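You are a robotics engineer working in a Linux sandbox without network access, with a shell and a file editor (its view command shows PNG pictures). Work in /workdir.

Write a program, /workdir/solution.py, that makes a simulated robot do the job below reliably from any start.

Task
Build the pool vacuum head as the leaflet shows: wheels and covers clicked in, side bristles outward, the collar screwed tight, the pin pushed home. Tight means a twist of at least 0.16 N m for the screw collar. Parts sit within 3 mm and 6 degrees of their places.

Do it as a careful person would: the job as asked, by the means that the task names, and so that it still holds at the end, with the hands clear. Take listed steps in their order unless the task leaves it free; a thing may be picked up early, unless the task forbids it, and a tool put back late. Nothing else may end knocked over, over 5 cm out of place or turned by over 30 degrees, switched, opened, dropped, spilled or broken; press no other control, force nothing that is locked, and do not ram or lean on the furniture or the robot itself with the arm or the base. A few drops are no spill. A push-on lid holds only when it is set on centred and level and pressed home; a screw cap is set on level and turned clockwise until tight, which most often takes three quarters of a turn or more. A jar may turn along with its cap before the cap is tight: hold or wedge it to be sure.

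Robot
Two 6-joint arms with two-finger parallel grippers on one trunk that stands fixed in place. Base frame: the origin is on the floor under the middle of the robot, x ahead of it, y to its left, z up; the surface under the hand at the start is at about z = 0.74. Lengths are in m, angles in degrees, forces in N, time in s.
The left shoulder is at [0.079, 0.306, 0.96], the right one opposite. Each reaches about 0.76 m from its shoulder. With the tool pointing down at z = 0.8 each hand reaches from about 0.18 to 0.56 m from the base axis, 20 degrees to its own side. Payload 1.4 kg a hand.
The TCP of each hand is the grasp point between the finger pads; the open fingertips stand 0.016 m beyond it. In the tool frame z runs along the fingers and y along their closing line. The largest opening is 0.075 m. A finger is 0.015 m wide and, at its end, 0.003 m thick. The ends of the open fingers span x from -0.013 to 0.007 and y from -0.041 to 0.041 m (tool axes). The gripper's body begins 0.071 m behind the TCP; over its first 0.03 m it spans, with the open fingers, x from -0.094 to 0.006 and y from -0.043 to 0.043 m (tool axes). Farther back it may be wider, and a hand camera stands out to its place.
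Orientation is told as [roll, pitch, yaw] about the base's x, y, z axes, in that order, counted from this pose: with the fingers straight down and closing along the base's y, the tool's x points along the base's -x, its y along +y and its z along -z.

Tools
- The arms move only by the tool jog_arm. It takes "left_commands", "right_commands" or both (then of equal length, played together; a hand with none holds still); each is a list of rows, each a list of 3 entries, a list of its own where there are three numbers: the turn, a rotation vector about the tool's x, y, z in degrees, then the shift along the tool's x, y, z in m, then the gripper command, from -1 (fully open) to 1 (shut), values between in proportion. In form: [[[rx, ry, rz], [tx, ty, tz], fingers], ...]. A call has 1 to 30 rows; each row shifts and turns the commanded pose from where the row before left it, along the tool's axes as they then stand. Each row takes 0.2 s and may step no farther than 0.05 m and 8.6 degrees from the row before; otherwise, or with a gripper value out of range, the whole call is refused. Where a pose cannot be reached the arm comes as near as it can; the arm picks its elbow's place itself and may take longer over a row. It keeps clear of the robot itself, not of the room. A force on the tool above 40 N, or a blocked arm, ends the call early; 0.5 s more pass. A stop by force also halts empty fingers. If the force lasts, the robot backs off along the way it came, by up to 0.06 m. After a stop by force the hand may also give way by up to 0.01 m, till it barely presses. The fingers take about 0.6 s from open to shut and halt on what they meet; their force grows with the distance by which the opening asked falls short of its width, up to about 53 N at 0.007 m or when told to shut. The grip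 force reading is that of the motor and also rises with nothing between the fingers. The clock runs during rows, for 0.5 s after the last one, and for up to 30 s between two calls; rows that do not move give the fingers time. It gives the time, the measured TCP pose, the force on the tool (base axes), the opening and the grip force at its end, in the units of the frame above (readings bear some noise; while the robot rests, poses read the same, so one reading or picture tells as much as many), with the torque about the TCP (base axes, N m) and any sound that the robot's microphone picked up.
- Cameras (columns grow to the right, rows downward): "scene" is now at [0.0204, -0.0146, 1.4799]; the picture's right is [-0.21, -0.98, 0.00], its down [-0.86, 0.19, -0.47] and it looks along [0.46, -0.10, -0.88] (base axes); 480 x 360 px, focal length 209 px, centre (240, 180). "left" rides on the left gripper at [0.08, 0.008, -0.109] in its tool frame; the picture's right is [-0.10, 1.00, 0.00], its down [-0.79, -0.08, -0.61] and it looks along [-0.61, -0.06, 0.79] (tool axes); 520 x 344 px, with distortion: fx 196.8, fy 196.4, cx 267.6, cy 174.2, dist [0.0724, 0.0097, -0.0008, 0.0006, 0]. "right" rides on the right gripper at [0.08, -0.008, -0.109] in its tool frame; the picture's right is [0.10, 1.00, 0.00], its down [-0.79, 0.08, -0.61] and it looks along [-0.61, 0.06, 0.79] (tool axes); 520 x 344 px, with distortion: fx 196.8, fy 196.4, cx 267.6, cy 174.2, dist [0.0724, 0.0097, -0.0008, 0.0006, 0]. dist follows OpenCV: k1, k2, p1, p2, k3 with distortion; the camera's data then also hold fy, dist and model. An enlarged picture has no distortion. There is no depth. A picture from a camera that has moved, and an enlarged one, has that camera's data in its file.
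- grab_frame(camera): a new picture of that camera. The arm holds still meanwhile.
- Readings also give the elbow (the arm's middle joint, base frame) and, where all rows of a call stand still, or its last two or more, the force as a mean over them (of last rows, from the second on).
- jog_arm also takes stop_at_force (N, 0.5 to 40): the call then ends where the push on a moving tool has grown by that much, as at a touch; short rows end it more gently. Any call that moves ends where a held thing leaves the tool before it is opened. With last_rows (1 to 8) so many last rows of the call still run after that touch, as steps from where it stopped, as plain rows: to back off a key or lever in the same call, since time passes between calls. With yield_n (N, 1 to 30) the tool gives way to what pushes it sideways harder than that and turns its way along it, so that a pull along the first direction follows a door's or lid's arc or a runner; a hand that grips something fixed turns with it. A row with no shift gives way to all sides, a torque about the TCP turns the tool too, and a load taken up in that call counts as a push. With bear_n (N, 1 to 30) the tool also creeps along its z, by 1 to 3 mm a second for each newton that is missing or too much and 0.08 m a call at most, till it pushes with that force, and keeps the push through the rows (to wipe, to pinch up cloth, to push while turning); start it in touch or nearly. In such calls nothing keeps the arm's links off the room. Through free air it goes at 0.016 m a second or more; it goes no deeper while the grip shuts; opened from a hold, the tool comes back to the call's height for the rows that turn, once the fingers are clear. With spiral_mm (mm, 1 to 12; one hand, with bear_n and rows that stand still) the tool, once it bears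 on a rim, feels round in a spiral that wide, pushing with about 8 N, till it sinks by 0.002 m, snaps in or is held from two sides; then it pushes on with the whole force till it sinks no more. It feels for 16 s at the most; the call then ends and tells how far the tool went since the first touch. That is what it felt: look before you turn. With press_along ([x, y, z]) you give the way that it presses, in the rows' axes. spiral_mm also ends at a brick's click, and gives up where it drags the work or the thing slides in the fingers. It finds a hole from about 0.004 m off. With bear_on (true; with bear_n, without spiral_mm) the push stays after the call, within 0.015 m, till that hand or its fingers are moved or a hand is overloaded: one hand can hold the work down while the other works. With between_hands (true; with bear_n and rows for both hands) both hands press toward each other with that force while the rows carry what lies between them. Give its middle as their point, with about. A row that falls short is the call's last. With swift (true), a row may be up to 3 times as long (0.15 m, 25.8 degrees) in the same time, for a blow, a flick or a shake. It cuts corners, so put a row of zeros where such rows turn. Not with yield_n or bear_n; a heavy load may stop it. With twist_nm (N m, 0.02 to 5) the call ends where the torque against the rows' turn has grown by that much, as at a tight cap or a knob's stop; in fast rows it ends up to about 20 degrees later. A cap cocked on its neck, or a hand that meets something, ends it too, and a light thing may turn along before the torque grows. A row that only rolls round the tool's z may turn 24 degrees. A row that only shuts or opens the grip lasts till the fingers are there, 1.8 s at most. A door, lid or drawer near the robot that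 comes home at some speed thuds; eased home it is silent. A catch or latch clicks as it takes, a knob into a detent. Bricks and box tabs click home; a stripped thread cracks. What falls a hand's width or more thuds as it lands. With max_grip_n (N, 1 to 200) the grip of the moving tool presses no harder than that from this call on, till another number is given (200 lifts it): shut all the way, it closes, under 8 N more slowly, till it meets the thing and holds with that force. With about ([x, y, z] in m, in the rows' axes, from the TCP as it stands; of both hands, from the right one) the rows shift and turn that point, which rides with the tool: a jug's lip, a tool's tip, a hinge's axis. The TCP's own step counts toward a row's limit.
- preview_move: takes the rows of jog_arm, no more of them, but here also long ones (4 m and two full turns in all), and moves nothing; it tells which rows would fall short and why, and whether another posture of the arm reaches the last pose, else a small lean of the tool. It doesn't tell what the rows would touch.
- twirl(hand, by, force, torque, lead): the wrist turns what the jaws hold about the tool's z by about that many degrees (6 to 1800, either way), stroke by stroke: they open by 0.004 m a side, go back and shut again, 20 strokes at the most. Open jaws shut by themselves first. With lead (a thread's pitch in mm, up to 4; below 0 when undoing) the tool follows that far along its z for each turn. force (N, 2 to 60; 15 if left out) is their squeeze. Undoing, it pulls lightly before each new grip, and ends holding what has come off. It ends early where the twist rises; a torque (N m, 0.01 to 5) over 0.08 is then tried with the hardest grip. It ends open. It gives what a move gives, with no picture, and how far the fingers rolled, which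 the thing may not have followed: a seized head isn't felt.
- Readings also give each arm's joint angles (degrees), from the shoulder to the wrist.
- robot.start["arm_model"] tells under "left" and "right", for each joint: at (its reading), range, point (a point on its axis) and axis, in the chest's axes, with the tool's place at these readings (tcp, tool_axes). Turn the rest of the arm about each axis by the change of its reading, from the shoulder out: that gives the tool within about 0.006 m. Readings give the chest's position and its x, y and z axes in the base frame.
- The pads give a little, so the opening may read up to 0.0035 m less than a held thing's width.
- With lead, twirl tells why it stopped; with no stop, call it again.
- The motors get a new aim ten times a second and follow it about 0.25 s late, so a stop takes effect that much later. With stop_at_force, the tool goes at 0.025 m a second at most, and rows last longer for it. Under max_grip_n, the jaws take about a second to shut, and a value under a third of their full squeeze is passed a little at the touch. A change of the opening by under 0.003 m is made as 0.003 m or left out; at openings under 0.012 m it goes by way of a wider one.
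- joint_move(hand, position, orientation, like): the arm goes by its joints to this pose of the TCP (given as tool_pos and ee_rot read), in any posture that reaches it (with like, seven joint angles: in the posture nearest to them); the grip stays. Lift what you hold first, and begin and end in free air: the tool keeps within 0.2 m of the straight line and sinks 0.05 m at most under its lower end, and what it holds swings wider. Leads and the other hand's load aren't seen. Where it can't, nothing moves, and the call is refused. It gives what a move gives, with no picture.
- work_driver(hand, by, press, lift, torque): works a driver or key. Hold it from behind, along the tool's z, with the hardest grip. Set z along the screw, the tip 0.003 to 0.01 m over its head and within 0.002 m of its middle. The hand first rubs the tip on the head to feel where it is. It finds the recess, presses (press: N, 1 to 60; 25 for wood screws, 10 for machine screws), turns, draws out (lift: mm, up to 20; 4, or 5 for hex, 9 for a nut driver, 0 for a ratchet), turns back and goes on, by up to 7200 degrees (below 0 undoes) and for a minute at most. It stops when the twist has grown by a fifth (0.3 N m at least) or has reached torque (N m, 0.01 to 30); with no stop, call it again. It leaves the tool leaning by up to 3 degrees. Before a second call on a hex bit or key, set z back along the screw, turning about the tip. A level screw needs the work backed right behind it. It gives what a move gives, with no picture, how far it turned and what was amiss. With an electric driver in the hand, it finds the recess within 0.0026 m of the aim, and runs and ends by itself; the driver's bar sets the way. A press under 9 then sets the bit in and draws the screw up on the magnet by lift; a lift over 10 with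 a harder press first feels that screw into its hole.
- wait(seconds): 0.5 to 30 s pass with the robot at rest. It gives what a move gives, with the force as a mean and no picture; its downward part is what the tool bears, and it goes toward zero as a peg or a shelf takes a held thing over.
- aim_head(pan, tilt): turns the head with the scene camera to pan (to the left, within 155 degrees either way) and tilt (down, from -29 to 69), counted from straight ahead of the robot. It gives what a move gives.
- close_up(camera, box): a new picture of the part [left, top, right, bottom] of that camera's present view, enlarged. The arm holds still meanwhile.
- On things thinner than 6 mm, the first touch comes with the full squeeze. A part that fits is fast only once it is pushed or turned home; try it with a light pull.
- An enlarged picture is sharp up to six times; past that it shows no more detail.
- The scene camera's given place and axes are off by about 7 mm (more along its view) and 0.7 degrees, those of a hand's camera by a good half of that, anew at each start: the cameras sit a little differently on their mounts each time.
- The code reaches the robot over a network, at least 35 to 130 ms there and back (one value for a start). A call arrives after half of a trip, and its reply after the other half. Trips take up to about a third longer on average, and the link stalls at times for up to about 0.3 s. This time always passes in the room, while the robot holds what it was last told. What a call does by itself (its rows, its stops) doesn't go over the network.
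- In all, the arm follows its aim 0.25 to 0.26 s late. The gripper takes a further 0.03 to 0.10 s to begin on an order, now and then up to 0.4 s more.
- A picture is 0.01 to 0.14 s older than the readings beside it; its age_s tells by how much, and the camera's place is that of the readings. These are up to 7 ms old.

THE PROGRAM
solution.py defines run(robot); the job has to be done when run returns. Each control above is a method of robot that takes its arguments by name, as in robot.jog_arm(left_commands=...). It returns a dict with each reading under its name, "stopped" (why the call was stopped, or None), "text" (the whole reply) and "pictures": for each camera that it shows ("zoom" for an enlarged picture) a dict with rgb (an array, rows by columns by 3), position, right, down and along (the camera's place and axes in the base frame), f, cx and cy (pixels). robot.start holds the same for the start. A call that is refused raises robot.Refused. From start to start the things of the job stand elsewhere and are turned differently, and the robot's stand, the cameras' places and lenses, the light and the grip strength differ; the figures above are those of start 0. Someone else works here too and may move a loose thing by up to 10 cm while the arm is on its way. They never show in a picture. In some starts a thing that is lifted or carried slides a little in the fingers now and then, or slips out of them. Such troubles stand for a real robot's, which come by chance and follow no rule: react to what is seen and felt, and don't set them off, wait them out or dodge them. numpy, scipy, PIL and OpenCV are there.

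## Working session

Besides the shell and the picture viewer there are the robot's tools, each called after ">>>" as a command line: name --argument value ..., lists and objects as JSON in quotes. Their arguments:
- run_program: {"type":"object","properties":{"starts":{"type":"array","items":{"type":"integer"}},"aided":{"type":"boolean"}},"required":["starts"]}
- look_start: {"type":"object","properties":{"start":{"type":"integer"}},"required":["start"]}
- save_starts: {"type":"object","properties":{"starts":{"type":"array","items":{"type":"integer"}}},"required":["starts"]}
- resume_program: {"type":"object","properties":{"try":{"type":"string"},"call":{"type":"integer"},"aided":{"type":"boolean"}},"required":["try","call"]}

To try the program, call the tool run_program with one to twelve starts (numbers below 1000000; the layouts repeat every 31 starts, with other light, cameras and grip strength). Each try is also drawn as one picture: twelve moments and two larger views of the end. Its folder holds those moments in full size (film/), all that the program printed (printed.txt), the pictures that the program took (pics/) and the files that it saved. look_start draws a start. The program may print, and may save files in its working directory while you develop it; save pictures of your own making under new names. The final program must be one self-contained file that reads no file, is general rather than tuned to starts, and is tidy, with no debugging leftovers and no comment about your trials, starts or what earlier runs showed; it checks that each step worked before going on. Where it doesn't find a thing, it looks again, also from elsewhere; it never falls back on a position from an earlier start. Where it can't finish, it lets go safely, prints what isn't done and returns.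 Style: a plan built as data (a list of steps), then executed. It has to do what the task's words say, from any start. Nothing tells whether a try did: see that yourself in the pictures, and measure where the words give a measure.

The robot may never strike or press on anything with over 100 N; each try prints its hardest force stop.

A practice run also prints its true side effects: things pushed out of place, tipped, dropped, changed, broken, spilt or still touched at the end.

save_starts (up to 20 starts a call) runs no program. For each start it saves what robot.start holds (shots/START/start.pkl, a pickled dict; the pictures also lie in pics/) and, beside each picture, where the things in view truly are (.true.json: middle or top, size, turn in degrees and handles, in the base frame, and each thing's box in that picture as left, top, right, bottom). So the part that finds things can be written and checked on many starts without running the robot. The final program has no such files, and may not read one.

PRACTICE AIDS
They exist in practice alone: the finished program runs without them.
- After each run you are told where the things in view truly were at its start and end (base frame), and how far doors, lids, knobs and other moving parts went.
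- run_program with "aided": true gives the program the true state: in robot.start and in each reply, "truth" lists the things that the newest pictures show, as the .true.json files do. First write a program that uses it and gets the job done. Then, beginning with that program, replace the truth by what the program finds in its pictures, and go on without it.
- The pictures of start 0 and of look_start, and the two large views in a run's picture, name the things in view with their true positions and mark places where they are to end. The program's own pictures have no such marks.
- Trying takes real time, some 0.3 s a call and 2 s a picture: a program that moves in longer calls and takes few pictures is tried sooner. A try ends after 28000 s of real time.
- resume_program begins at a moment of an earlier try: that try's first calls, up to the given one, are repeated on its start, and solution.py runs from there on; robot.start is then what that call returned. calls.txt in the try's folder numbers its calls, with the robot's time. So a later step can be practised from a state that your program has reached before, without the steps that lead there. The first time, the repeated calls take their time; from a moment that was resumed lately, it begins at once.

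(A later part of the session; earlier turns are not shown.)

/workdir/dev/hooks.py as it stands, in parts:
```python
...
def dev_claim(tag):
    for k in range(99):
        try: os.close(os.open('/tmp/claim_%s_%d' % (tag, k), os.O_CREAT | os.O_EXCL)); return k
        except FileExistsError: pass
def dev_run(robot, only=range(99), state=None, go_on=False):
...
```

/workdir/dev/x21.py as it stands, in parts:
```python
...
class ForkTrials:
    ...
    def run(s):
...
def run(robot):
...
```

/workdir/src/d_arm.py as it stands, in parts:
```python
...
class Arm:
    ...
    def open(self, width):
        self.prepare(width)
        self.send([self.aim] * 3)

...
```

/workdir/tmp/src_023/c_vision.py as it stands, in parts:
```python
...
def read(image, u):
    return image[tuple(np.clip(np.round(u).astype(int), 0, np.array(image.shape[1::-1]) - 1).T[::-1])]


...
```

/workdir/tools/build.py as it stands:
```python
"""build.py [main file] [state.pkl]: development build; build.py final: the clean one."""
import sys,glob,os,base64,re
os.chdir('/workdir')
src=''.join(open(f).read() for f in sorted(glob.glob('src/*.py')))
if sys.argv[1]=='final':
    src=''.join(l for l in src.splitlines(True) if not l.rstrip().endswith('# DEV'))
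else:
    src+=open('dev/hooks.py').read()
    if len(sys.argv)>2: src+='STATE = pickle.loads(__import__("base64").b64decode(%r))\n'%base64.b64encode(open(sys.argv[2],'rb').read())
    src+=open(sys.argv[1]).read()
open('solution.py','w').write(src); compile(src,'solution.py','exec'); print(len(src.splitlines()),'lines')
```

```bash
cd /workdir; cat src/e_bench.py src/f_plan.py
```

```text
# ---------------------------------------------------------------- what is where

def leaflet_shape():
    """The room that the leaflet takes up behind the deck."""
    s = Shape()
    for i in range(6):
        s.box((255 + 15 * i, 420), (-225, 225), (0, 50 + 50 * i), False)
    return s


def trunk_shape():
    """The room that the robot's own stand and shoulders take up."""
    s = Shape()
    s.box((-150, 170), (-450, 450), (740, 900), False)
    for y in (-300, 0, 300):
        s.drum(70, 900, 1080, at=(60 * bool(y), y))
    return s


def berth_shape(radius, top):
    """The room that is kept clear around a tall part, which is easily knocked over."""
    s = Shape()
    s.drum(radius, 0, top)
    return s


LEAFLET = leaflet_shape()
BERTHS = {FORK: berth_shape(29, 70), SWIVEL: berth_shape(27, 33)}
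UNSEEN = block_shape(300, 700, 124)                     # the room in which the tallest part may stand
TRUNK = trunk_shape(), pose()


def level(T):
    return turned(T, turn_onto(T[:3, 2], UP))


def grounded(T):
    """The deck's pose T, set flat on the table."""
    return shifted(level(T), UP * (TABLE + PLATE - T[2, 3]))


def apart(A, B):
    return norm((A - B)[:2, 3])


@dataclass(eq=False)
class Thing:
    kind: Kind
    T: np.ndarray
    askew: bool = False                                 # it does not lie in its usual way


class Bench:
    """The deck, the parts fitted to it (in its frame) and the loose things on the table."""

    def __init__(self, robot):
        self.robot, self.deck, self.middle = robot, None, None
        self.correction = pose()                        # of the scene camera's given place
        self.fitted, self.loose, self.mistaken, self.carried = [], [], [], None

    def mounted(self, deck, without=None):
        return [(t.kind.shape, deck @ t.T) for t in self.fitted if t is not without]

    def assembly(self, without=None):
        return [(DECK.shape, self.deck)] + self.mounted(self.deck, without)

    def solids(self, without=None, near=None):
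        things = [(t.kind.shape, t.T) for t in self.loose if t is not without]
        return [(s, T) for s, T in self.assembly(without) + things
                if near is None or apart(T, near) < (0.3 if s in (DECK.shape, TRAY.shape) else 0.15)]

    def obstacles(self, without=None):
        berths = [(BERTHS[t.kind], level(t.T)) for t in self.loose
                  if t is not without and t.kind in BERTHS and t.T[2, 2] > 0.9]
        return self.solids(without) + berths + [(LEAFLET, pose(self.middle)), TRUNK]

    def airspace(self):
        """The obstacles, and all the room that the fork may take up if it has not been found."""
        return self.obstacles() + [(UNSEEN, pose(self.middle + [0.1, 0, 0]))] * self.missing(FORK)

    def top(self):
        return max(apply(T, np.vstack(shape.corners))[:, 2].max() for shape, T in self.assembly())

    def on_table(self, P, inset=0.0):
        x, y = np.moveaxis(P[..., :2] - self.middle[:2], -1, 0)
        return ((x > inset - 0.195) & (x < 0.42 - inset) & (abs(y) < 0.645 - inset)
                & ((x < 0.265 - inset) | (abs(y) > 0.235 + inset)))

    def missing(self, kind):
        return max(1, len(kind.seats)) - sum(t.kind is kind for t in self.loose + self.fitted) - (self.carried is kind)

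    def find_deck(self, pic):
        """The deck's pose in a picture of the whole table, and how well it fits."""
        P = pic.ground(TABLE + PLATE)
        ahead = ((abs(P[..., 0] - 0.42) < 0.32) & (abs(P[..., 1]) < 0.5)).astype(np.float32)
        guesses = [DECK.lying(rz(a * DEG), *pic.on_plane(u, UP * (TABLE + PLATE))[:2])
                   for u in blobs(pic, DECK, ahead, 1) for a in range(-40, 41, 2)]
        if not guesses:
            return None, 0.0
        T = search(DECK_PLATE, 'blue', guesses, pic, (), 0.14)[0][1]
        info = belief((10, 10, 8 if self.deck is None else 0.3), (0.2, 0.2, 5))
        T = fit(DECK_PLATE, T, [pic], info, self.mounted(T), (10, 6, 3), tone='blue')[0]
        return fit(DECK.shape, T, [pic], info, self.mounted(T), (3, 2))

    def overview(self):
        """Finds the deck and the loose things with the scene camera."""
        pic = mosaic(self.robot)
        pic.T = self.correction @ pic.T
        T, quality = self.find_deck(pic)
        note('overview', '%.2f' % quality, None if self.deck is None or T is None else offset(self.deck, T) / np.repeat([MM, DEG], 3))  # DEV
        if self.deck is None:
            if quality < 0.2:
                raise Trouble('the deck is not in sight')
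            self.correction, self.middle = grounded(T) @ inv(T), np.array([*T[:2, 3], TABLE])
            pic.T = self.correction @ pic.T
        if quality >= 0.2:
            self.deck = grounded(T)
        self.survey(pic, [], 2.0, self.mistaken)

    def survey(self, pic, hand, radius, mistaken=(), around=None):
        """Finds anew all the loose things that the picture shows within that radius."""
        P = pic.ground(TABLE + 0.015)
        around = pose(self.middle) if around is None else around
        free = self.on_table(P) & (np.linalg.norm(P[..., :2] - around[:2, 3], axis=2) < radius)
        self.loose = [t for t in self.loose if apart(t.T, around) > radius - 0.02 or t.askew
                      or t.kind in (TRAY, STAND) and hand
                      or share_seen(t.kind.shape, t.T, pic, hand + self.solids(t, t.T)) < 0.7]
        for shape, T in hand + self.assembly():
            free &= cv2.dilate(pic.cover(shape, T), np.ones((5, 5))) == 0
        for kinds in ([FORK], [SWIVEL], [COLLAR], [TRAY], [RING, COVER, PIN], [STAND], [BRUSH, WEIGHT, WHEEL]):
            kinds = [kind for kind in kinds if self.missing(kind) > 0]
            unclaimed = free.copy()
            for thing in self.loose:
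                if thing.kind not in (TRAY, STAND) or STAND in kinds:
                    unclaimed &= cv2.dilate(pic.cover(thing.kind.shape, thing.T), np.ones((5, 5))) == 0
            found = [f for kind in kinds for f in self.candidates(kind, pic, hand, unclaimed.astype(np.float32))]
            for score, kind, T in sorted(found, key=lambda f: f[1].plain - f[0]):
                if (self.missing(kind) > 0 and score > kind.plain and not self.taken(kind, T, pic)
                        and not any(k is kind and apart(T, M) < 0.025 for k, M in mistaken)):
                    self.loose.append(Thing(kind, kind.like(T, self.deck)))
                    dev_fit('survey', kind.name, score, T)  # DEV

    def candidates(self, kind, pic, hand, free):
        heights = {FORK: (0.02, 0.06, 0.11), SWIVEL: (0.01, 0.055)}.get(kind, [kind.lying(np.eye(3), 0, 0)[2, 3] - TABLE])
        for u in blobs(pic, kind, free, 14 if kind.tone in ('white', 'grey', 'dark') else 3 + self.missing(kind)):
            places = [pic.on_plane(u, UP * (TABLE + h)) for h in heights]
            guesses = [T for p in places for T in kind.guesses(*p[:2], {TRAY: 5, FORK: 30}.get(kind, 15))]
            others = hand + [(t.kind.shape, t.T) for t in self.loose
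                             if t.kind in (FORK, SWIVEL) and apart(t.T, guesses[0]) < 0.2]
            score, T = match(kind, guesses, pic, others, {TRAY: 0.13, FORK: 0.04}.get(kind, 0.025))[0]
            if share_seen(kind.shape, T, pic, others) > 0.35:
                yield score, kind, T

    def taken(self, kind, T, pic):
        """Whether another thing already accounts for that place or for that part of the picture."""
        mask = pic.cover(kind.shape, T)
        return any(apart(T, t.T) < 0.024 or (mask & pic.cover(t.kind.shape, t.T)).sum() > 0.6 * mask.sum()
                   for t in self.loose if (t.kind.tone == 'card') == (kind.tone == 'card'))

    def match_fallen(self, kind, pic, u, hand):
        """The best poses of a part that lies in any way, on the table or on the deck, about that pixel."""
        over_deck = (abs(apply(inv(self.deck), pic.on_plane(u, UP * (TABLE + PLATE + 0.015)))[:2]) < [0.075, 0.18]).all()
        rests = [kind.lying(R, 0, 0, (PLATE + 3 * MM) * over_deck) for R in kind.tumbles()]
        guesses = [pose(pic.on_plane(u, T[:3, 3]), T[:3, :3]) for T in rests]
        others = hand + [(t.kind.shape, t.T) for t in self.loose if t.kind in BERTHS]
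        return match(kind, guesses, pic, others, 0.04 if kind is FORK else 0.022, 8, belief(7, 10))

    def suspects(self, kind, pic, hand):
        """The places at which the picture may show a fallen part, the likeliest first."""
        free = self.on_table(pic.ground(TABLE + 0.015), 8 * MM) & self.on_table(pic.ground(TABLE), 8 * MM)
        fitted = [(t.kind.shape, self.deck @ t.T) for t in self.fitted if t.kind.tone == kind.tone]
        for shape, T in hand + fitted + [(t.kind.shape, t.T) for t in self.loose if t.kind in PARTS]:
            free &= cv2.dilate(pic.cover(shape, T), np.ones((5, 5))) == 0
        found = [self.match_fallen(kind, pic, u, hand)[0] for u in blobs(pic, kind, free.astype(np.float32), 6)]
        note('suspects', [(round(s, 2), np.round(T[:3, 3] * 1e3).tolist()) for s, T in found])  # DEV
        return [T for score, T in sorted(found, key=lambda f: -f[0])
                if score > 0.85 * kind.plain and self.on_table(T[:3, 3], 8 * MM) and not self.accounted_for(kind, T)]

    def accounted_for(self, kind, T):
        known = [(t.kind, t.T) for t in self.loose] + [(t.kind, self.deck @ t.T) for t in self.fitted]
        return any(k.tone == kind.tone and norm((T - M)[:3, 3]) < (24 if k is COLLAR else 12) * MM for k, M in known)

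    def identify(self, kind, point, views):
        """Measures a fallen part in whole and enlarged pictures from several sides; False if it is not there."""
        others, pics = self.solids(near=pose(point)), [close for _, close in views]

        def fitted(T):
            """The pictures' places are a little off, so each gets a last fit of its own."""
            T = fit(kind.shape, T, pics, belief(10, 10), others, (8, 5, 4, 3))[0]
            fits = [(*measure(kind.shape, T, [pic], belief(1.5, 1), others), pic) for pic in pics]
            score = np.mean([rating(kind, *found, others) for found in fits])
            edges = sum(len(visible(kind.shape, own, pic, others)[0]) * (
                likeness(kind.shape, kind.tone, own, pic, others)[0, 0, 0] - 0.3 + 0.008 * T[2, 2]) for own, _, pic in fits)
            return score - max(0, TABLE - kind.bottom(T) - 4 * MM) / 0.01, edges, T
        starts = search_views(kind, point, [wide for wide, _ in views], [], 0.04 if kind is FORK else 0.026)[:12]
        T = max(map(fitted, starts), key=lambda f: f[0])[2]
        found = [fitted(T @ pose(R=R)) for R in FLIPS + spins('y', (90, 270)) * (kind is PIN)]
        score, _, T = max((f for f in found if f[0] > max(f[0] for f in found) - 0.15), key=lambda f: f[1])
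        for pic in pics: dev_fit('fallen', kind.name, score, T, pic, kind.shape, others)  # DEV
        if score < 0.9 * kind.plain or self.accounted_for(kind, T):
            return False
        self.loose.append(Thing(kind, T, askew=True))
        return True

    def inspect(self, arm, thing, rough=False):
        """Measures a loose thing with the hand's camera; False if it is not there."""
        kind, hand = thing.kind, [(hand_shape(arm.opening), arm.T)]
        others, poses = hand + self.solids(thing, thing.T), [thing.T]
        if rough:
            wide = arm.picture()
            guesses = poses if thing.askew else kind.guesses(*thing.T[:2, 3], 12)
            poses = [T for _, T in match(kind, guesses, wide, hand, 0.03, 5)]
        close = arm.picture(poses[0][:3, 3], 1.7 if kind is FORK else 2.5)
        if rough and kind is BRUSH:
            poses += [match(kind, [poses[0] @ pose(R=R)], close, others, 0.013)[0][1] for R in FLIPS[1:]]
        info, found = belief((5, 5, 3), (4, 4, 8) if kind is WHEEL or thing.askew else (1, 1, 8)), []
        expected = (lambda T: T) if thing.askew else kind.settled
        for T in poses:
            T, quality = fit(kind.shape, T, [close], info, others, (4, 2, 1, 0.6), expected(T))
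            found.append((rating(kind, T, quality, close, others), T))
        T = max(found, key=lambda f: f[0])[1]
        T, quality = measure(kind.shape, T, [close], info, others, expected(T))
        score = rating(kind, T, quality, close, others)
        dev_fit('inspect', kind.name, (score, quality), T, close, kind.shape, others)  # DEV
        if quality < 0.22 or score < 0.7 * kind.plain:
            return False
        thing.T = kind.like(T, thing.T)
        thing.askew |= kind is BRUSH and T[2, 2] < 0
        if rough:
            self.check_neighbours(wide, hand, thing)
        return True

    def check_neighbours(self, pic, hand, thing):
        for other in self.loose:
            if other is not thing and apart(other.T, thing.T) < 0.16:
                others = hand + self.solids(other, other.T)
                if share_seen(other.kind.shape, other.T, pic, others) > 0.7:
                    score, T = match(other.kind, [other.T], pic, hand, 0.025)[0]
                    if score > other.kind.plain:
                        other.T = T

    def sight_deck(self, pics, hand, reach, calibrated=True):
        """The deck's pose, within reach of where it was, in a whole and an enlarged picture; and how well it fits."""
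        dev_deck(self, pics, hand, reach)  # DEV
        others, T, r = hand + self.mounted(self.deck), self.deck, reach / MM
        info = belief((r / 2, r / 2, 1), (0.4, 0.4, r / 6)) if calibrated else belief(r / 2, r / 8)
        for reaches in [(30, 20), (12, 8), (5, 3)][reach <= 20 * MM:]:
            T = Outline(DECK.shape, T, pics[:1], others, 'blue').fit(T, info, reaches, grounded(self.deck))[0]
        T = Outline(DECK.shape, T, pics, others, gap=8).best([self.deck, T], belief(6, 2), 4, 0.005)[0]
        T, quality = fit(DECK.shape, T, pics, belief(5, 2), others, (1.2, 0.7))
        dev_fit('deck', 'deck', quality, T, pics[-1], DECK.shape, others)  # DEV
        afloat = abs(T[2, 3] - TABLE - PLATE) > 5 * MM or T[2, 2] < np.cos(2.5 * DEG)
        return T, 0.0 if calibrated and afloat else quality

    def glimpse_deck(self, pic, hand):
        """The same from an enlarged picture alone, for when the hand has hardly moved."""
        others, info = hand + self.mounted(self.deck), belief((3, 3, 0.5), (0.15, 0.15, 1))
        T = Outline(DECK.shape, self.deck, [pic], others, gap=7).best([self.deck], info, 3, 0.005, self.deck)[0]
        T, quality = fit(DECK.shape, T, [pic], info, others, (1.2, 0.6), self.deck)
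        dev_fit('deck', 'glimpse', quality, T, pic, DECK.shape, others)  # DEV
        return T, quality


# ---------------------------------------------------------------- room to move

def cloud(shape, gap):
    """Points, about gap apart, along the edges and across the faces of the shape's solids."""
    points = []
    for corners in shape.corners:
        for a, b, c in corners[ConvexHull(corners).simplices]:
            n = int(max(norm(a - b), norm(b - c), norm(c - a)) / gap) + 1
< truncated lines 274-285 >
...DEST, width + 14 * MM)))
    keep = np.arange(len(shut)) % 4 == 0
    return np.r_[shut[(shut[:, 2] > 0) | keep], loose[loose[:, 2] > 0], loose[loose[:, 2] <= 0][::3]]


def body_cloud():
    s = Shape()
    s.box((-94, 8), (-47, 47), (-105, -68), False)
    s.drum(38, -200, -105, at=(-44, 0))
    s.box((66, 97), (-23, 23), (-128, -95), False)
    s.box((0, 66), (-15, 15), (-135, -112), False)
    return cloud(s, 15 * MM)


BODY = body_cloud()
GUARDS = np.array([(x, y * c, z, r) for c in SIGNS for x, y, z, r in (      # balls that the robot keeps off its stand
    (-3, 35, -5, 36), (-3, 50, -49, 35), (77, 5, -128, 41), (-82, 46, -60, 40))]) * MM
STAND_EDGE = np.array([0.143, 0.85])
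EYE, SIGHT = np.array([80, 0, -109]) * MM, unit([-0.42, 0, 0.9])


def placed(poses, points):
    poses = poses.astype(np.float32)
    return points @ poses[..., :3, :3].swapaxes(-1, -2) + poses[..., None, :3, 3]


class Relief:
    """The height of whatever stands on the table, with a narrow, a middling and a wide margin around it."""
    CELL, CORNER = 2 * MM, np.float32([-0.4, -1.0])

    def __init__(self, solids):
        top = np.full((1000, 700), TABLE, np.float32)
        for P in sorted((apply(T, c) for shape, T in solids for c in shape.corners), key=lambda P: P[:, 2].max()):
            hull = cv2.convexHull(np.round((P[:, :2] - self.CORNER) / self.CELL).astype(np.int32))
            cv2.fillConvexPoly(top, hull, float(max(TABLE, P[:, 2].max())))
        self.maps = [cv2.dilate(top, cv2.getStructuringElement(cv2.MORPH_ELLIPSE, (n, n))) for n in (3, 9, 19)]

    def gap(self, P, margin):
        """How high the lowest of the points P is over what is under it."""
        cell = np.clip((P[..., :2] - self.CORNER) / self.CELL + 0.5, 0, [699, 999]).astype(int)
        return (P[..., 2] - self.maps[margin][cell[..., 1], cell[..., 0]]).min(-1)


def reach_cost(arm, tools, shifts):
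    """How awkward the tool poses are for the arm, also when so shifted; infinite where it can't take them."""
    leeway = np.min([arm.chain.leeway(arm.calibration.rough_joints(pose(d) @ tools)) for d in shifts], 0)
    lean = np.arccos(np.clip(-tools[..., 2, 2], -1, 1))
    x, z = np.moveaxis(np.maximum(placed(tools, GUARDS[:, :3])[..., ::2] - STAND_EDGE, 0), -1, 0)
    room = (np.hypot(x, z) - GUARDS[:, 3]).min(-1)
    cost = ((lean / (30 * DEG)) ** 2 + (np.maximum(0, 22 * DEG - leeway) / (14 * DEG)) ** 2
            + (np.maximum(0, 50 * MM - room) / (20 * MM)) ** 2)
    return np.where((leeway > 2 * DEG) & (lean < 58 * DEG) & (room > 12 * MM), cost, np.inf)


def crowding_cost(tools, width, relief):
    """How near the hand comes to things, and whether they block its camera; infinite where it would touch."""
    fingers, body = placed(tools, finger_cloud(width)), placed(tools, BODY)
    sight = placed(tools, np.float32(np.linspace(EYE, FINGERTIPS, 14)[:-2]))
    cost = 0.8 * (relief.gap(fingers, 1) < 0) + 1.0 * (relief.gap(body, 2) < 15 * MM) + 1.5 * (relief.gap(sight, 0) < 0)
    return np.where((relief.gap(fingers, 0) > 0.5 * MM) & (relief.gap(body, 1) > 5 * MM), cost, np.inf)


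def hold_costs(arm, poses, turns, holds, relief, shifts):
    """For each pose of a part and each hold: the cost with the best of the turns, and the tool's pose."""
    poses, turns, costs, chosen = np.array(poses)[:, None], np.array([pose(R=R) for R in turns]), [], []
    for hold in holds:
        tools = poses @ (turns @ hold.tool)
        cost, downward = np.full(tools.shape[:2], np.inf), tools[..., 2, 2] < -0.5
        cost[downward] = reach_cost(arm, tools[downward], shifts)
        cost[np.argsort(np.argsort(cost, -1), -1) >= max(3, 200 // len(poses))] = np.inf
        reached = np.isfinite(cost)
        batches = np.array_split(tools[reached], reached.sum() // 300 + 1)
        cost[reached] += hold.cost + np.concatenate([crowding_cost(batch, hold.width, relief) for batch in batches])
        best = np.arange(len(poses)), cost.argmin(1)
        costs.append(cost[best])
        chosen.append(tools[best])
    return np.stack(costs, 1), np.stack(chosen, 1)


class Route:
    """The cheapest ways to bring a part of some kind to a seat, if need be by setting it down on the way.
    With `clear_of` it has to be set down, and well away from that pose."""
    RELAY = 4.0
    LIFTS = (UP * 0, UP * 0.045)

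    def __init__(self, bench, arms, kind, seat, clear_of=None):
        self.bench, self.arms, self.kind, self.seat, self.clear_of = bench, arms, kind, seat, clear_of
        self.spots, self.relays, self.holds, self.rests = None, 0, kind.pinches, kind.rests
        if any(t.askew and t.kind is kind for t in bench.loose):
            self.widen()

    def widen(self):
        """Takes in the ways to right a part."""
        kind = self.kind
        self.spots, self.holds, self.rests = None, kind.pinches + kind.rolled_pinches(), [*kind.rests, *kind.attitudes()]

    def to_seat(self, arm, holds, relief, hover=True):
        kind, inward = self.kind, self.bench.deck[:3, :3] @ self.kind.inward
        before = -inward * (kind.gates[0][0] + 12) * MM
        T = shifted(self.bench.deck @ kind.entering(self.seat), -inward * kind.short * MM)
        shifts = (0 * UP, before, before + UP * 0.02) if hover else [0 * UP]
        cost, tools = hold_costs(arm, [T], kind.either or kind.same, holds, relief, shifts)
        return np.where([hold.fits for hold in holds], cost[0], np.inf), tools[0]

    def places(self, relief, R):
        """Free places on the table for a part that lies so; for one that is put aside, also far from there."""
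        places = grid(np.arange(0.24, 0.62, 0.012), np.arange(-0.6, 0.6, 0.012), [TABLE + MM])
        radius = np.linalg.norm(np.vstack(self.kind.shape.corners) @ R[:2].T, axis=1).max()
        ring = np.c_[np.r_[circle(12), circle(6) / 2] * radius, np.zeros(18)]
        free = self.bench.on_table(places, radius + 0.015) & (relief.gap(places[:, None] + ring, 2) > 0)
        if self.clear_of is None:
            free &= abs(places[:, 1]) < 0.42
        else:
            free &= np.linalg.norm(places - self.clear_of[:3, 3], axis=1) > 0.24
        places = places[free, :2]
        return places[spread(places, 28, np.linalg.norm(places - [0.3, 0], axis=1).argmin(), 0.04)] if free.any() else []

    def find_spots(self, thing):
        """Poses in which to set the part down, and what it costs to go on from each."""
        kind, relief = self.kind, Relief(self.bench.obstacles(thing))
        lies = [(kind.lying(rz(a * DEG) @ R, x, y, 0), self.RELAY + 4 * bool(i)) for i, R in enumerate(self.rests)
                for x, y in self.places(relief, R)[:28 if i < len(kind.rests) else 16]
                for a in range(0, max(1, 360 if i else kind.period), 30)]
        if not lies:
            raise Trouble('there is no free place on the table')
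        poses, tolls = (np.array(x) for x in zip(*lies))
        there = np.array([hold_costs(arm, poses, kind.same, self.holds, relief, self.LIFTS)[0] for arm in self.arms])
        onward = direct = np.array([self.to_seat(arm, self.holds, relief)[0] for arm in self.arms])
        for _ in range(4):
            rest = tolls + (there + onward[:, None]).min((0, 2))
            onward = np.minimum(direct, (there + rest[:, None]).min(1))
        if self.clear_of is not None:
            others = [t.T for t in self.bench.loose if t is not thing] + [self.bench.deck @ S for S in BRUSH.seats]
            rest = np.minimum(rest, 20) / 4 + [(0.25 / min(apart(T, other) for other in others)) ** 2 for T in poses]
            onward = (there + rest[:, None]).min(1)
        self.spots = poses, rest, onward

    def options(self, thing):
        """Every way to take the thing: its cost, the arm, the hold and the tool's pose."""
        kind, relief = self.kind, Relief(self.bench.obstacles(thing))
        sunk = UP * max(0, TABLE - kind.bottom(thing.T))
        for i, arm in enumerate(self.arms):
            cost, tools = hold_costs(arm, [shifted(thing.T, sunk)], kind.same, self.holds, relief, self.LIFTS)
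            onward = self.spots[2][i] if self.spots else self.to_seat(arm, self.holds, relief)[0]
            for c, hold, tool in zip(cost[0] + onward, self.holds, tools[0]):
                yield c, arm, hold, shifted(tool, -sunk)

    def pick(self, thing, near=None):
        """The best way to take the thing; one near a given arm and pose is preferred."""
        def rank(option):
            cost, arm, _, tool = option
            return cost + 0.7 * (near is not None and (near[0] is not arm or angle((inv(tool) @ near[1])[:3, :3]) > 0.26))
        best = min(self.options(thing), key=rank)
        if not self.spots and (best[0] > self.RELAY + 1 or self.clear_of is not None):
            self.find_spots(thing)
            best = min(self.options(thing), key=rank)
        return best

    def choose(self, things):
        """The thing that is best taken next."""
        things = sorted(things, key=lambda thing: min(option[0] for option in self.options(thing)))
        if self.pick(things[0])[0] > self.RELAY + 1:
            things.sort(key=lambda thing: self.pick(thing)[0])
        return things[0]

    def place(self, arm, hold, afresh=False):
        """Where to take a part that is so held: the tool's pose there, and whether that is at the seat."""
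        relief = Relief(self.bench.obstacles())
        (cost,), (tool,) = self.to_seat(arm, [hold], relief)
        if not np.isfinite(cost):
            (cost,), (tool,) = self.to_seat(arm, [hold], relief, hover=False)
            cost += 3
        cost += 100 * afresh
        if cost > self.RELAY + 2 + 2 * self.relays:
            if not self.spots:
                self.find_spots(None)
            poses, rest, _ = self.spots
            costs, tools = hold_costs(arm, poses, self.kind.same, [hold], relief, self.LIFTS)
            costs = costs[:, 0] + np.minimum(rest, 50) + 2 * np.linalg.norm(poses[:, :2, 3] - arm.T[:2, 3], axis=1)
            if costs.min() < cost:
                self.relays += 1
                return tools[costs.argmin(), 0], False
        if np.isfinite(cost):
            return tool, True
        if self.rests is not self.kind.rests:
            raise Trouble('there is no place within reach for it')
        self.widen()
        return self.place(arm, hold, afresh)


def best_hold(arms, busy, poses, holds, relief, spans=(1,)):
    """The arm, and its tool's poses, with which to hold a part through a span of successive ones of these poses."""
    options = []
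    for arm in arms:
        cost, tools = hold_costs(arm, poses, [np.eye(3)], holds, relief, (0 * UP, 0.025 * UP))
        options += [(cost[i:i + span, j].max() + 0.7 * (arm is not busy) - span / 2, arm, tools[i:i + span, j])
                    for span in spans for i, j in np.ndindex(len(poses) - span + 1, len(holds))]
    cost, arm, tools = min(options, key=lambda o: o[0])
    note('best hold', '%.1f' % cost, len(tools), arm.side, arm.calibration.joints(tools[0]) / DEG, arm.calibration.joints(tools[-1]) / DEG)  # DEV
    if not np.isfinite(cost):
        raise Trouble('neither hand gets at it')
    return arm, tools


def best_pull(arms, thing, relief):
    """The arm, the tool's pose with the fingertips on or just behind a part, and the way to draw it from there."""
    kind, options = thing.kind, []
    top, half = np.r_[thing.T[:2, 3], kind.top(thing.T) - MM], abs(kind.shape.corners[0]).max(0)
    for arm in arms:
        x, y, _ = top - arm.chain.root
        heading = rz(np.arctan2(y, x))
        turns = [heading @ ry(-a) @ rz(h) @ DOWN for a, h in grid(np.arange(20, 58, 6), [-90, -45, 0, 45, 90]) * DEG]
        for aside in (0, -25, 25, -45, 45):
            out = heading @ rz(aside * DEG)[:, 0]
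            track = top - np.outer(np.linspace(0, 0.08, 9), out)
            if relief.gap(track * [1, 1, 0] + UP * (TABLE + MM), 2) < 0:
                continue
            for beyond in np.linspace(0, (half / np.maximum(abs(out @ thing.T[:3, :3]), 1e-6)).min() + 8 * MM, 6):
                tools = np.array([pose(top + out * beyond, R) @ pose([0, 0, -16 * MM]) for R in turns])
                cost = reach_cost(arm, tools, (0 * UP, 0.025 * UP, -0.07 * out)) / 4 + abs(aside) / 45 - beyond / 0.01
                cost += sum(crowding_cost(pose(UP * 5 * MM - out * d) @ tools, 0, relief) for d in (0, 0.035, 0.07)) / 3
                options.append((cost.min(), arm, tools[cost.argmin()], -0.07 * out))
    cost, *best = min(options, key=lambda o: o[0], default=[np.inf])
    if not np.isfinite(cost):
        raise Trouble(f'the {kind.name} is out of reach')
    return best


def spread(points, count, first, least=0.0):
    """Indices of up to so many points that lie far from each other."""
    chosen, distance = [first], np.linalg.norm(points - points[first], axis=1)
    while len(chosen) < count and distance.max() > least:
        chosen.append(distance.argmax())
        distance = np.minimum(distance, np.linalg.norm(points - points[chosen[-1]], axis=1))
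    return chosen


def viewpoints(arm, point, distances, relief, clear=0.03):
    """Tool poses from which the hand's camera looks down at the point past the fingertips, and their joints."""
    tools = np.array([pose(point, rz(h) @ ry(-a) @ rx(b) @ DOWN) @ pose(-EYE - SIGHT * d) for h, a, b, d in
                      grid(np.arange(0, 360, 15) * DEG, np.array([-30, -15, 0, 12, 25]) * DEG,
                           np.array([-15, 0, 15]) * DEG, distances)])
    q = arm.calibration.rough_joints(tools)
    good = arm.chain.leeway(q) > 12 * DEG
    good[good] = relief.gap(placed(tools[good], np.r_[BODY, finger_cloud(WIDEST)]), 2) > clear
    return tools[good], q[good]


def way_over(arm, goal, relief, load):
    """The lowest path by which the tool, with a load's points, passes from over its place to over the goal."""
    width = max(arm.opening, (1 - arm.fingers) * WIDEST / 2)
    points = np.r_[BODY, finger_cloud(round(width, 3))[::3], load].astype(np.float32)
    ends, best = (arm.T, goal), (np.inf, None)
    for height in np.arange(min(T[2, 3] for T in ends), 1.1, 0.012):
        a, b = (arm.calibration.joints(shifted(T, UP * max(0, height - T[2, 3]))) for T in ends)
        middle = arm.calibration.pose((a + b) / 2)
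        outward = unit((middle[:3, 3] - arm.chain.root) * [1, 1, 0])
        for detour in (0, -0.06, 0.06, -0.12, -0.18) if apart(*ends) > 0.12 else (0,):
            via = arm.calibration.joints(shifted(middle, outward * detour + UP * max(0, height - middle[2, 3])))
            path = np.r_[np.linspace(a, via, 16), np.linspace(via, b, 16)[1:]]
            cost = height + 0.15 * abs(detour)
            if cost < best[0] and relief.gap(placed(np.array([arm.calibration.pose(q) for q in path]), points),
                                             2).min() > 12 * MM:
                best = cost, (a, via, b)
        if height > best[0]:
            break
    if best[1] is None:
        raise Trouble('there is no free way')
    return best[1]
```

```bash
cd /workdir; head -20 dev/lib2.py; python - <<'EOF'
s = open('dev/x21.py').read()
new = '''def run(robot):
    k = dev_claim('x25')
    if k % 4 == 0:
        steps = [0, 5, 6, 7, 8, 9, 10]; DROPS.update(weight=3, cover=2)
    elif k % 4 == 1:
        steps = [0, 1, 2, 13, 14, 15]; DROPS.update(wheel=2, brush=2, ring=1)
    elif k % 4 == 2:
        steps = [0, 5, 6, 16, 17, 19, 20, 21]; DROPS.update(weight=1, swivel=1, collar=1, fork=1, pin=1)
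    else:
        steps = [0, 5, 6, 13, 15, 16, 19, 20, 21]; DROPS.update(weight=2, brush=1, ring=1, fork=1, pin=1)
    print('group', k % 4); dev_run(robot, steps, go_on=True)
'''
open('dev/x25.py', 'w').write(new)
EOF
python tools/build.py dev/x25.py; cd dev; (OMP_NUM_THREADS=1 python mock.py 31 32 33 34 35 36 37 38 39 40 > ../tmp/mockA.txt 2>&1 &) ; OMP_NUM_THREADS=1 timeout 570 python mock.py 41 42 43 44 45 46 47 48 49 50 > ../tmp/mockB.txt 2>&1; cat ../tmp/mockA.txt ../tmp/mockB.txt | cut -c1-220
```

```text
import os,pickle,glob,sys,time
_d=os.path.dirname(os.path.abspath(__file__))
for _f in sorted(glob.glob(os.path.join(_d,'../src/*.py'))): exec(compile(open(_f).read(),_f,'exec'))
exec(open(os.path.join(_d,'draw.py')).read())
def dev_reply(*a): pass
dev_views=dev_kick=dev_move=dev_fit=dev_deck=note=dev_reply
np.set_printoptions(precision=2,suppress=True,linewidth=200)
def mosaic0(D):
    t=D['tiles']; w=D['wide']; out=[]
    for k,z in enumerate(t):
        x,y=k%4*120,100+k//4*90; a=w['rgb'][y:y+90,x:x+120].astype(np.float32); b=cv2.resize(z['rgb'],(120,90),interpolation=cv2.INTER_AREA).astype(np.float32)
        out.append(np.clip(z['rgb']*np.median((a+5)/(b+5),(0,1)),0,255).astype(np.uint8))
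    return dict(t[0],rgb=np.vstack([np.hstack(out[:4]),np.hstack(out[4:])]))
KINDS={k.name:k for k in PARTS+[TRAY,STAND]}
def unpic(p):
    return Picture(dict(rgb=cv2.imdecode(p['jpg'],1),f=p['f'],cx=p['c'][0]+.5,cy=p['c'][1]+.5),p['cam'],p.get('d',.2))
def undeck(d):
    B=Bench(None); B.deck=d['deck'].copy(); B.fitted=[Thing(KINDS[n],T) for n,T in d['fitted']]
    return B,[unpic(p) for p in d['pics']],[(hand_shape(d['w']),d['tool'])]+[(KINDS[n].shape,T) for n,T in d['held']]
def over(pic,shape,T,others,txt='',col=(255,0,0),im=None):
2644 lines
31 missing ['pin'] 31 calls 542 time 1421 cpu 45 relays wheel wheel wheel cover fork-leeway[17, 26, 28] pin pinview[8, -128, 221]
32 missing [] 32 calls 474 time 1230 cpu 37 relays fork-leeway[10, 20, 22] pin pinview[8, -129, 221]
33 missing [] 33 calls 503 time 1322 cpu 43 relays wheel cover fork-leeway[29, 39, 41] pin pinview[8, -128, 221]
34 missing ['brush'] 34 calls 511 time 1347 cpu 40 relays weight brush brush fork-leeway[32, 41, 42] pinview[9, -143, 214]
35 missing [] 35 calls 536 time 1396 cpu 44 relays wheel wheel brush brush fork ASIDE(372,-598) fork-leeway[28, 37, 39] pinview[9, -143, 214]
36 missing [] 36 calls 518 time 1335 cpu 36 relays brush fork ASIDE(612,-418) brush fork-leeway[31, 39, 41] pinview[10, -143, 214]
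37 missing [] 37 calls 502 time 1332 cpu 30 relays cover brush fork-leeway[35, 42, 44] pin pinview[10, -142, 214]
38 missing [] 38 calls 485 time 1239 cpu 31 relays brush fork-leeway[29, 38, 40] pinview[10, -143, 214]
39 missing [] 39 calls 514 time 1340 cpu 32 relays PULL-weight cover brush fork-leeway[19, 29, 31] pin pinview[10, -142, 214]
40 missing [] 40 calls 496 time 1292 cpu 27 relays brush fork-leeway[37, 47, 48] pin pinview[10, -143, 213]
41 missing [] 41 calls 561 time 1471 cpu 55 relays wheel wheel wheel weight PULL-cover brush fork-leeway[20, 30, 32] pin pinview[8, -128, 221]
42 missing ['fork'] 42 calls 484 time 1255 cpu 29 relays weight fork-leeway[29, 39, 41] pinview[10, -143, 214]
43 missing [] 43 calls 508 time 1331 cpu 42 relays wheel wheel weight fork-leeway[26, 35, 38] pin pinview[8, -128, 221]
44 missing [] 44 calls 478 time 1240 cpu 39 relays fork-leeway[24, 34, 36] pin pinview[9, -128, 222]
45 missing [] 45 calls 529 time 1375 cpu 44 relays wheel wheel weight weight cover fork-leeway[26, 35, 37] pinview[8, -128, 221]
46 missing [] 46 calls 457 time 1200 cpu 27 relays fork-leeway[28, 37, 39] pinview[8, -129, 221]
47 missing [] 47 calls 488 time 1286 cpu 29 relays brush fork-leeway[19, 19, 19] PULL-pin pinview[10, -143, 214]
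48 missing [] 48 calls 484 time 1260 cpu 30 relays wheel fork-leeway[20, 30, 32] pinview[10, -142, 214]
49 missing [] 49 calls 524 time 1374 cpu 32 relays fork ASIDE(540,-454) brush fork-leeway[36, 44, 46] pin pinview[9, -142, 214]
50 missing [] 50 calls 544 time 1449 cpu 42 relays wheel wheel weight fork ASIDE(300,-84) fork-leeway[31, 41, 43] PULL-pin PULL-pin pinview[-28, -140, 214]
```

```bash
cd /workdir; rm -f /tmp/claim_x25_*; tail -16 solution.py
```

```text
def suspects(b, kind, pic, hand):
    DEV.setdefault('wides', []).append(dict(t=DEV['t'], name=kind.name, pic=dev_pic(pic), tool=hand[0][1], w=DEV['w'].arm.opening, deck=b.deck, middle=b.middle, truth=DEV.get('truth'),
        fitted=[(t.kind.name, t.T) for t in b.fitted], loose=[(t.kind.name, t.T) for t in b.loose]))
    return _suspects(b, kind, pic, hand)
Bench.suspects = suspects
def run(robot):
    k = dev_claim('x25')
    if k % 4 == 0:
        steps = [0, 5, 6, 7, 8, 9, 10]; DROPS.update(weight=3, cover=2)
    elif k % 4 == 1:
        steps = [0, 1, 2, 13, 14, 15]; DROPS.update(wheel=2, brush=2, ring=1)
    elif k % 4 == 2:
        steps = [0, 5, 6, 16, 17, 19, 20, 21]; DROPS.update(weight=1, swivel=1, collar=1, fork=1, pin=1)
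    else:
        steps = [0, 5, 6, 13, 15, 16, 19, 20, 21]; DROPS.update(weight=2, brush=1, ring=1, fork=1, pin=1)
    print('group', k % 4); dev_run(robot, steps, go_on=True)
```

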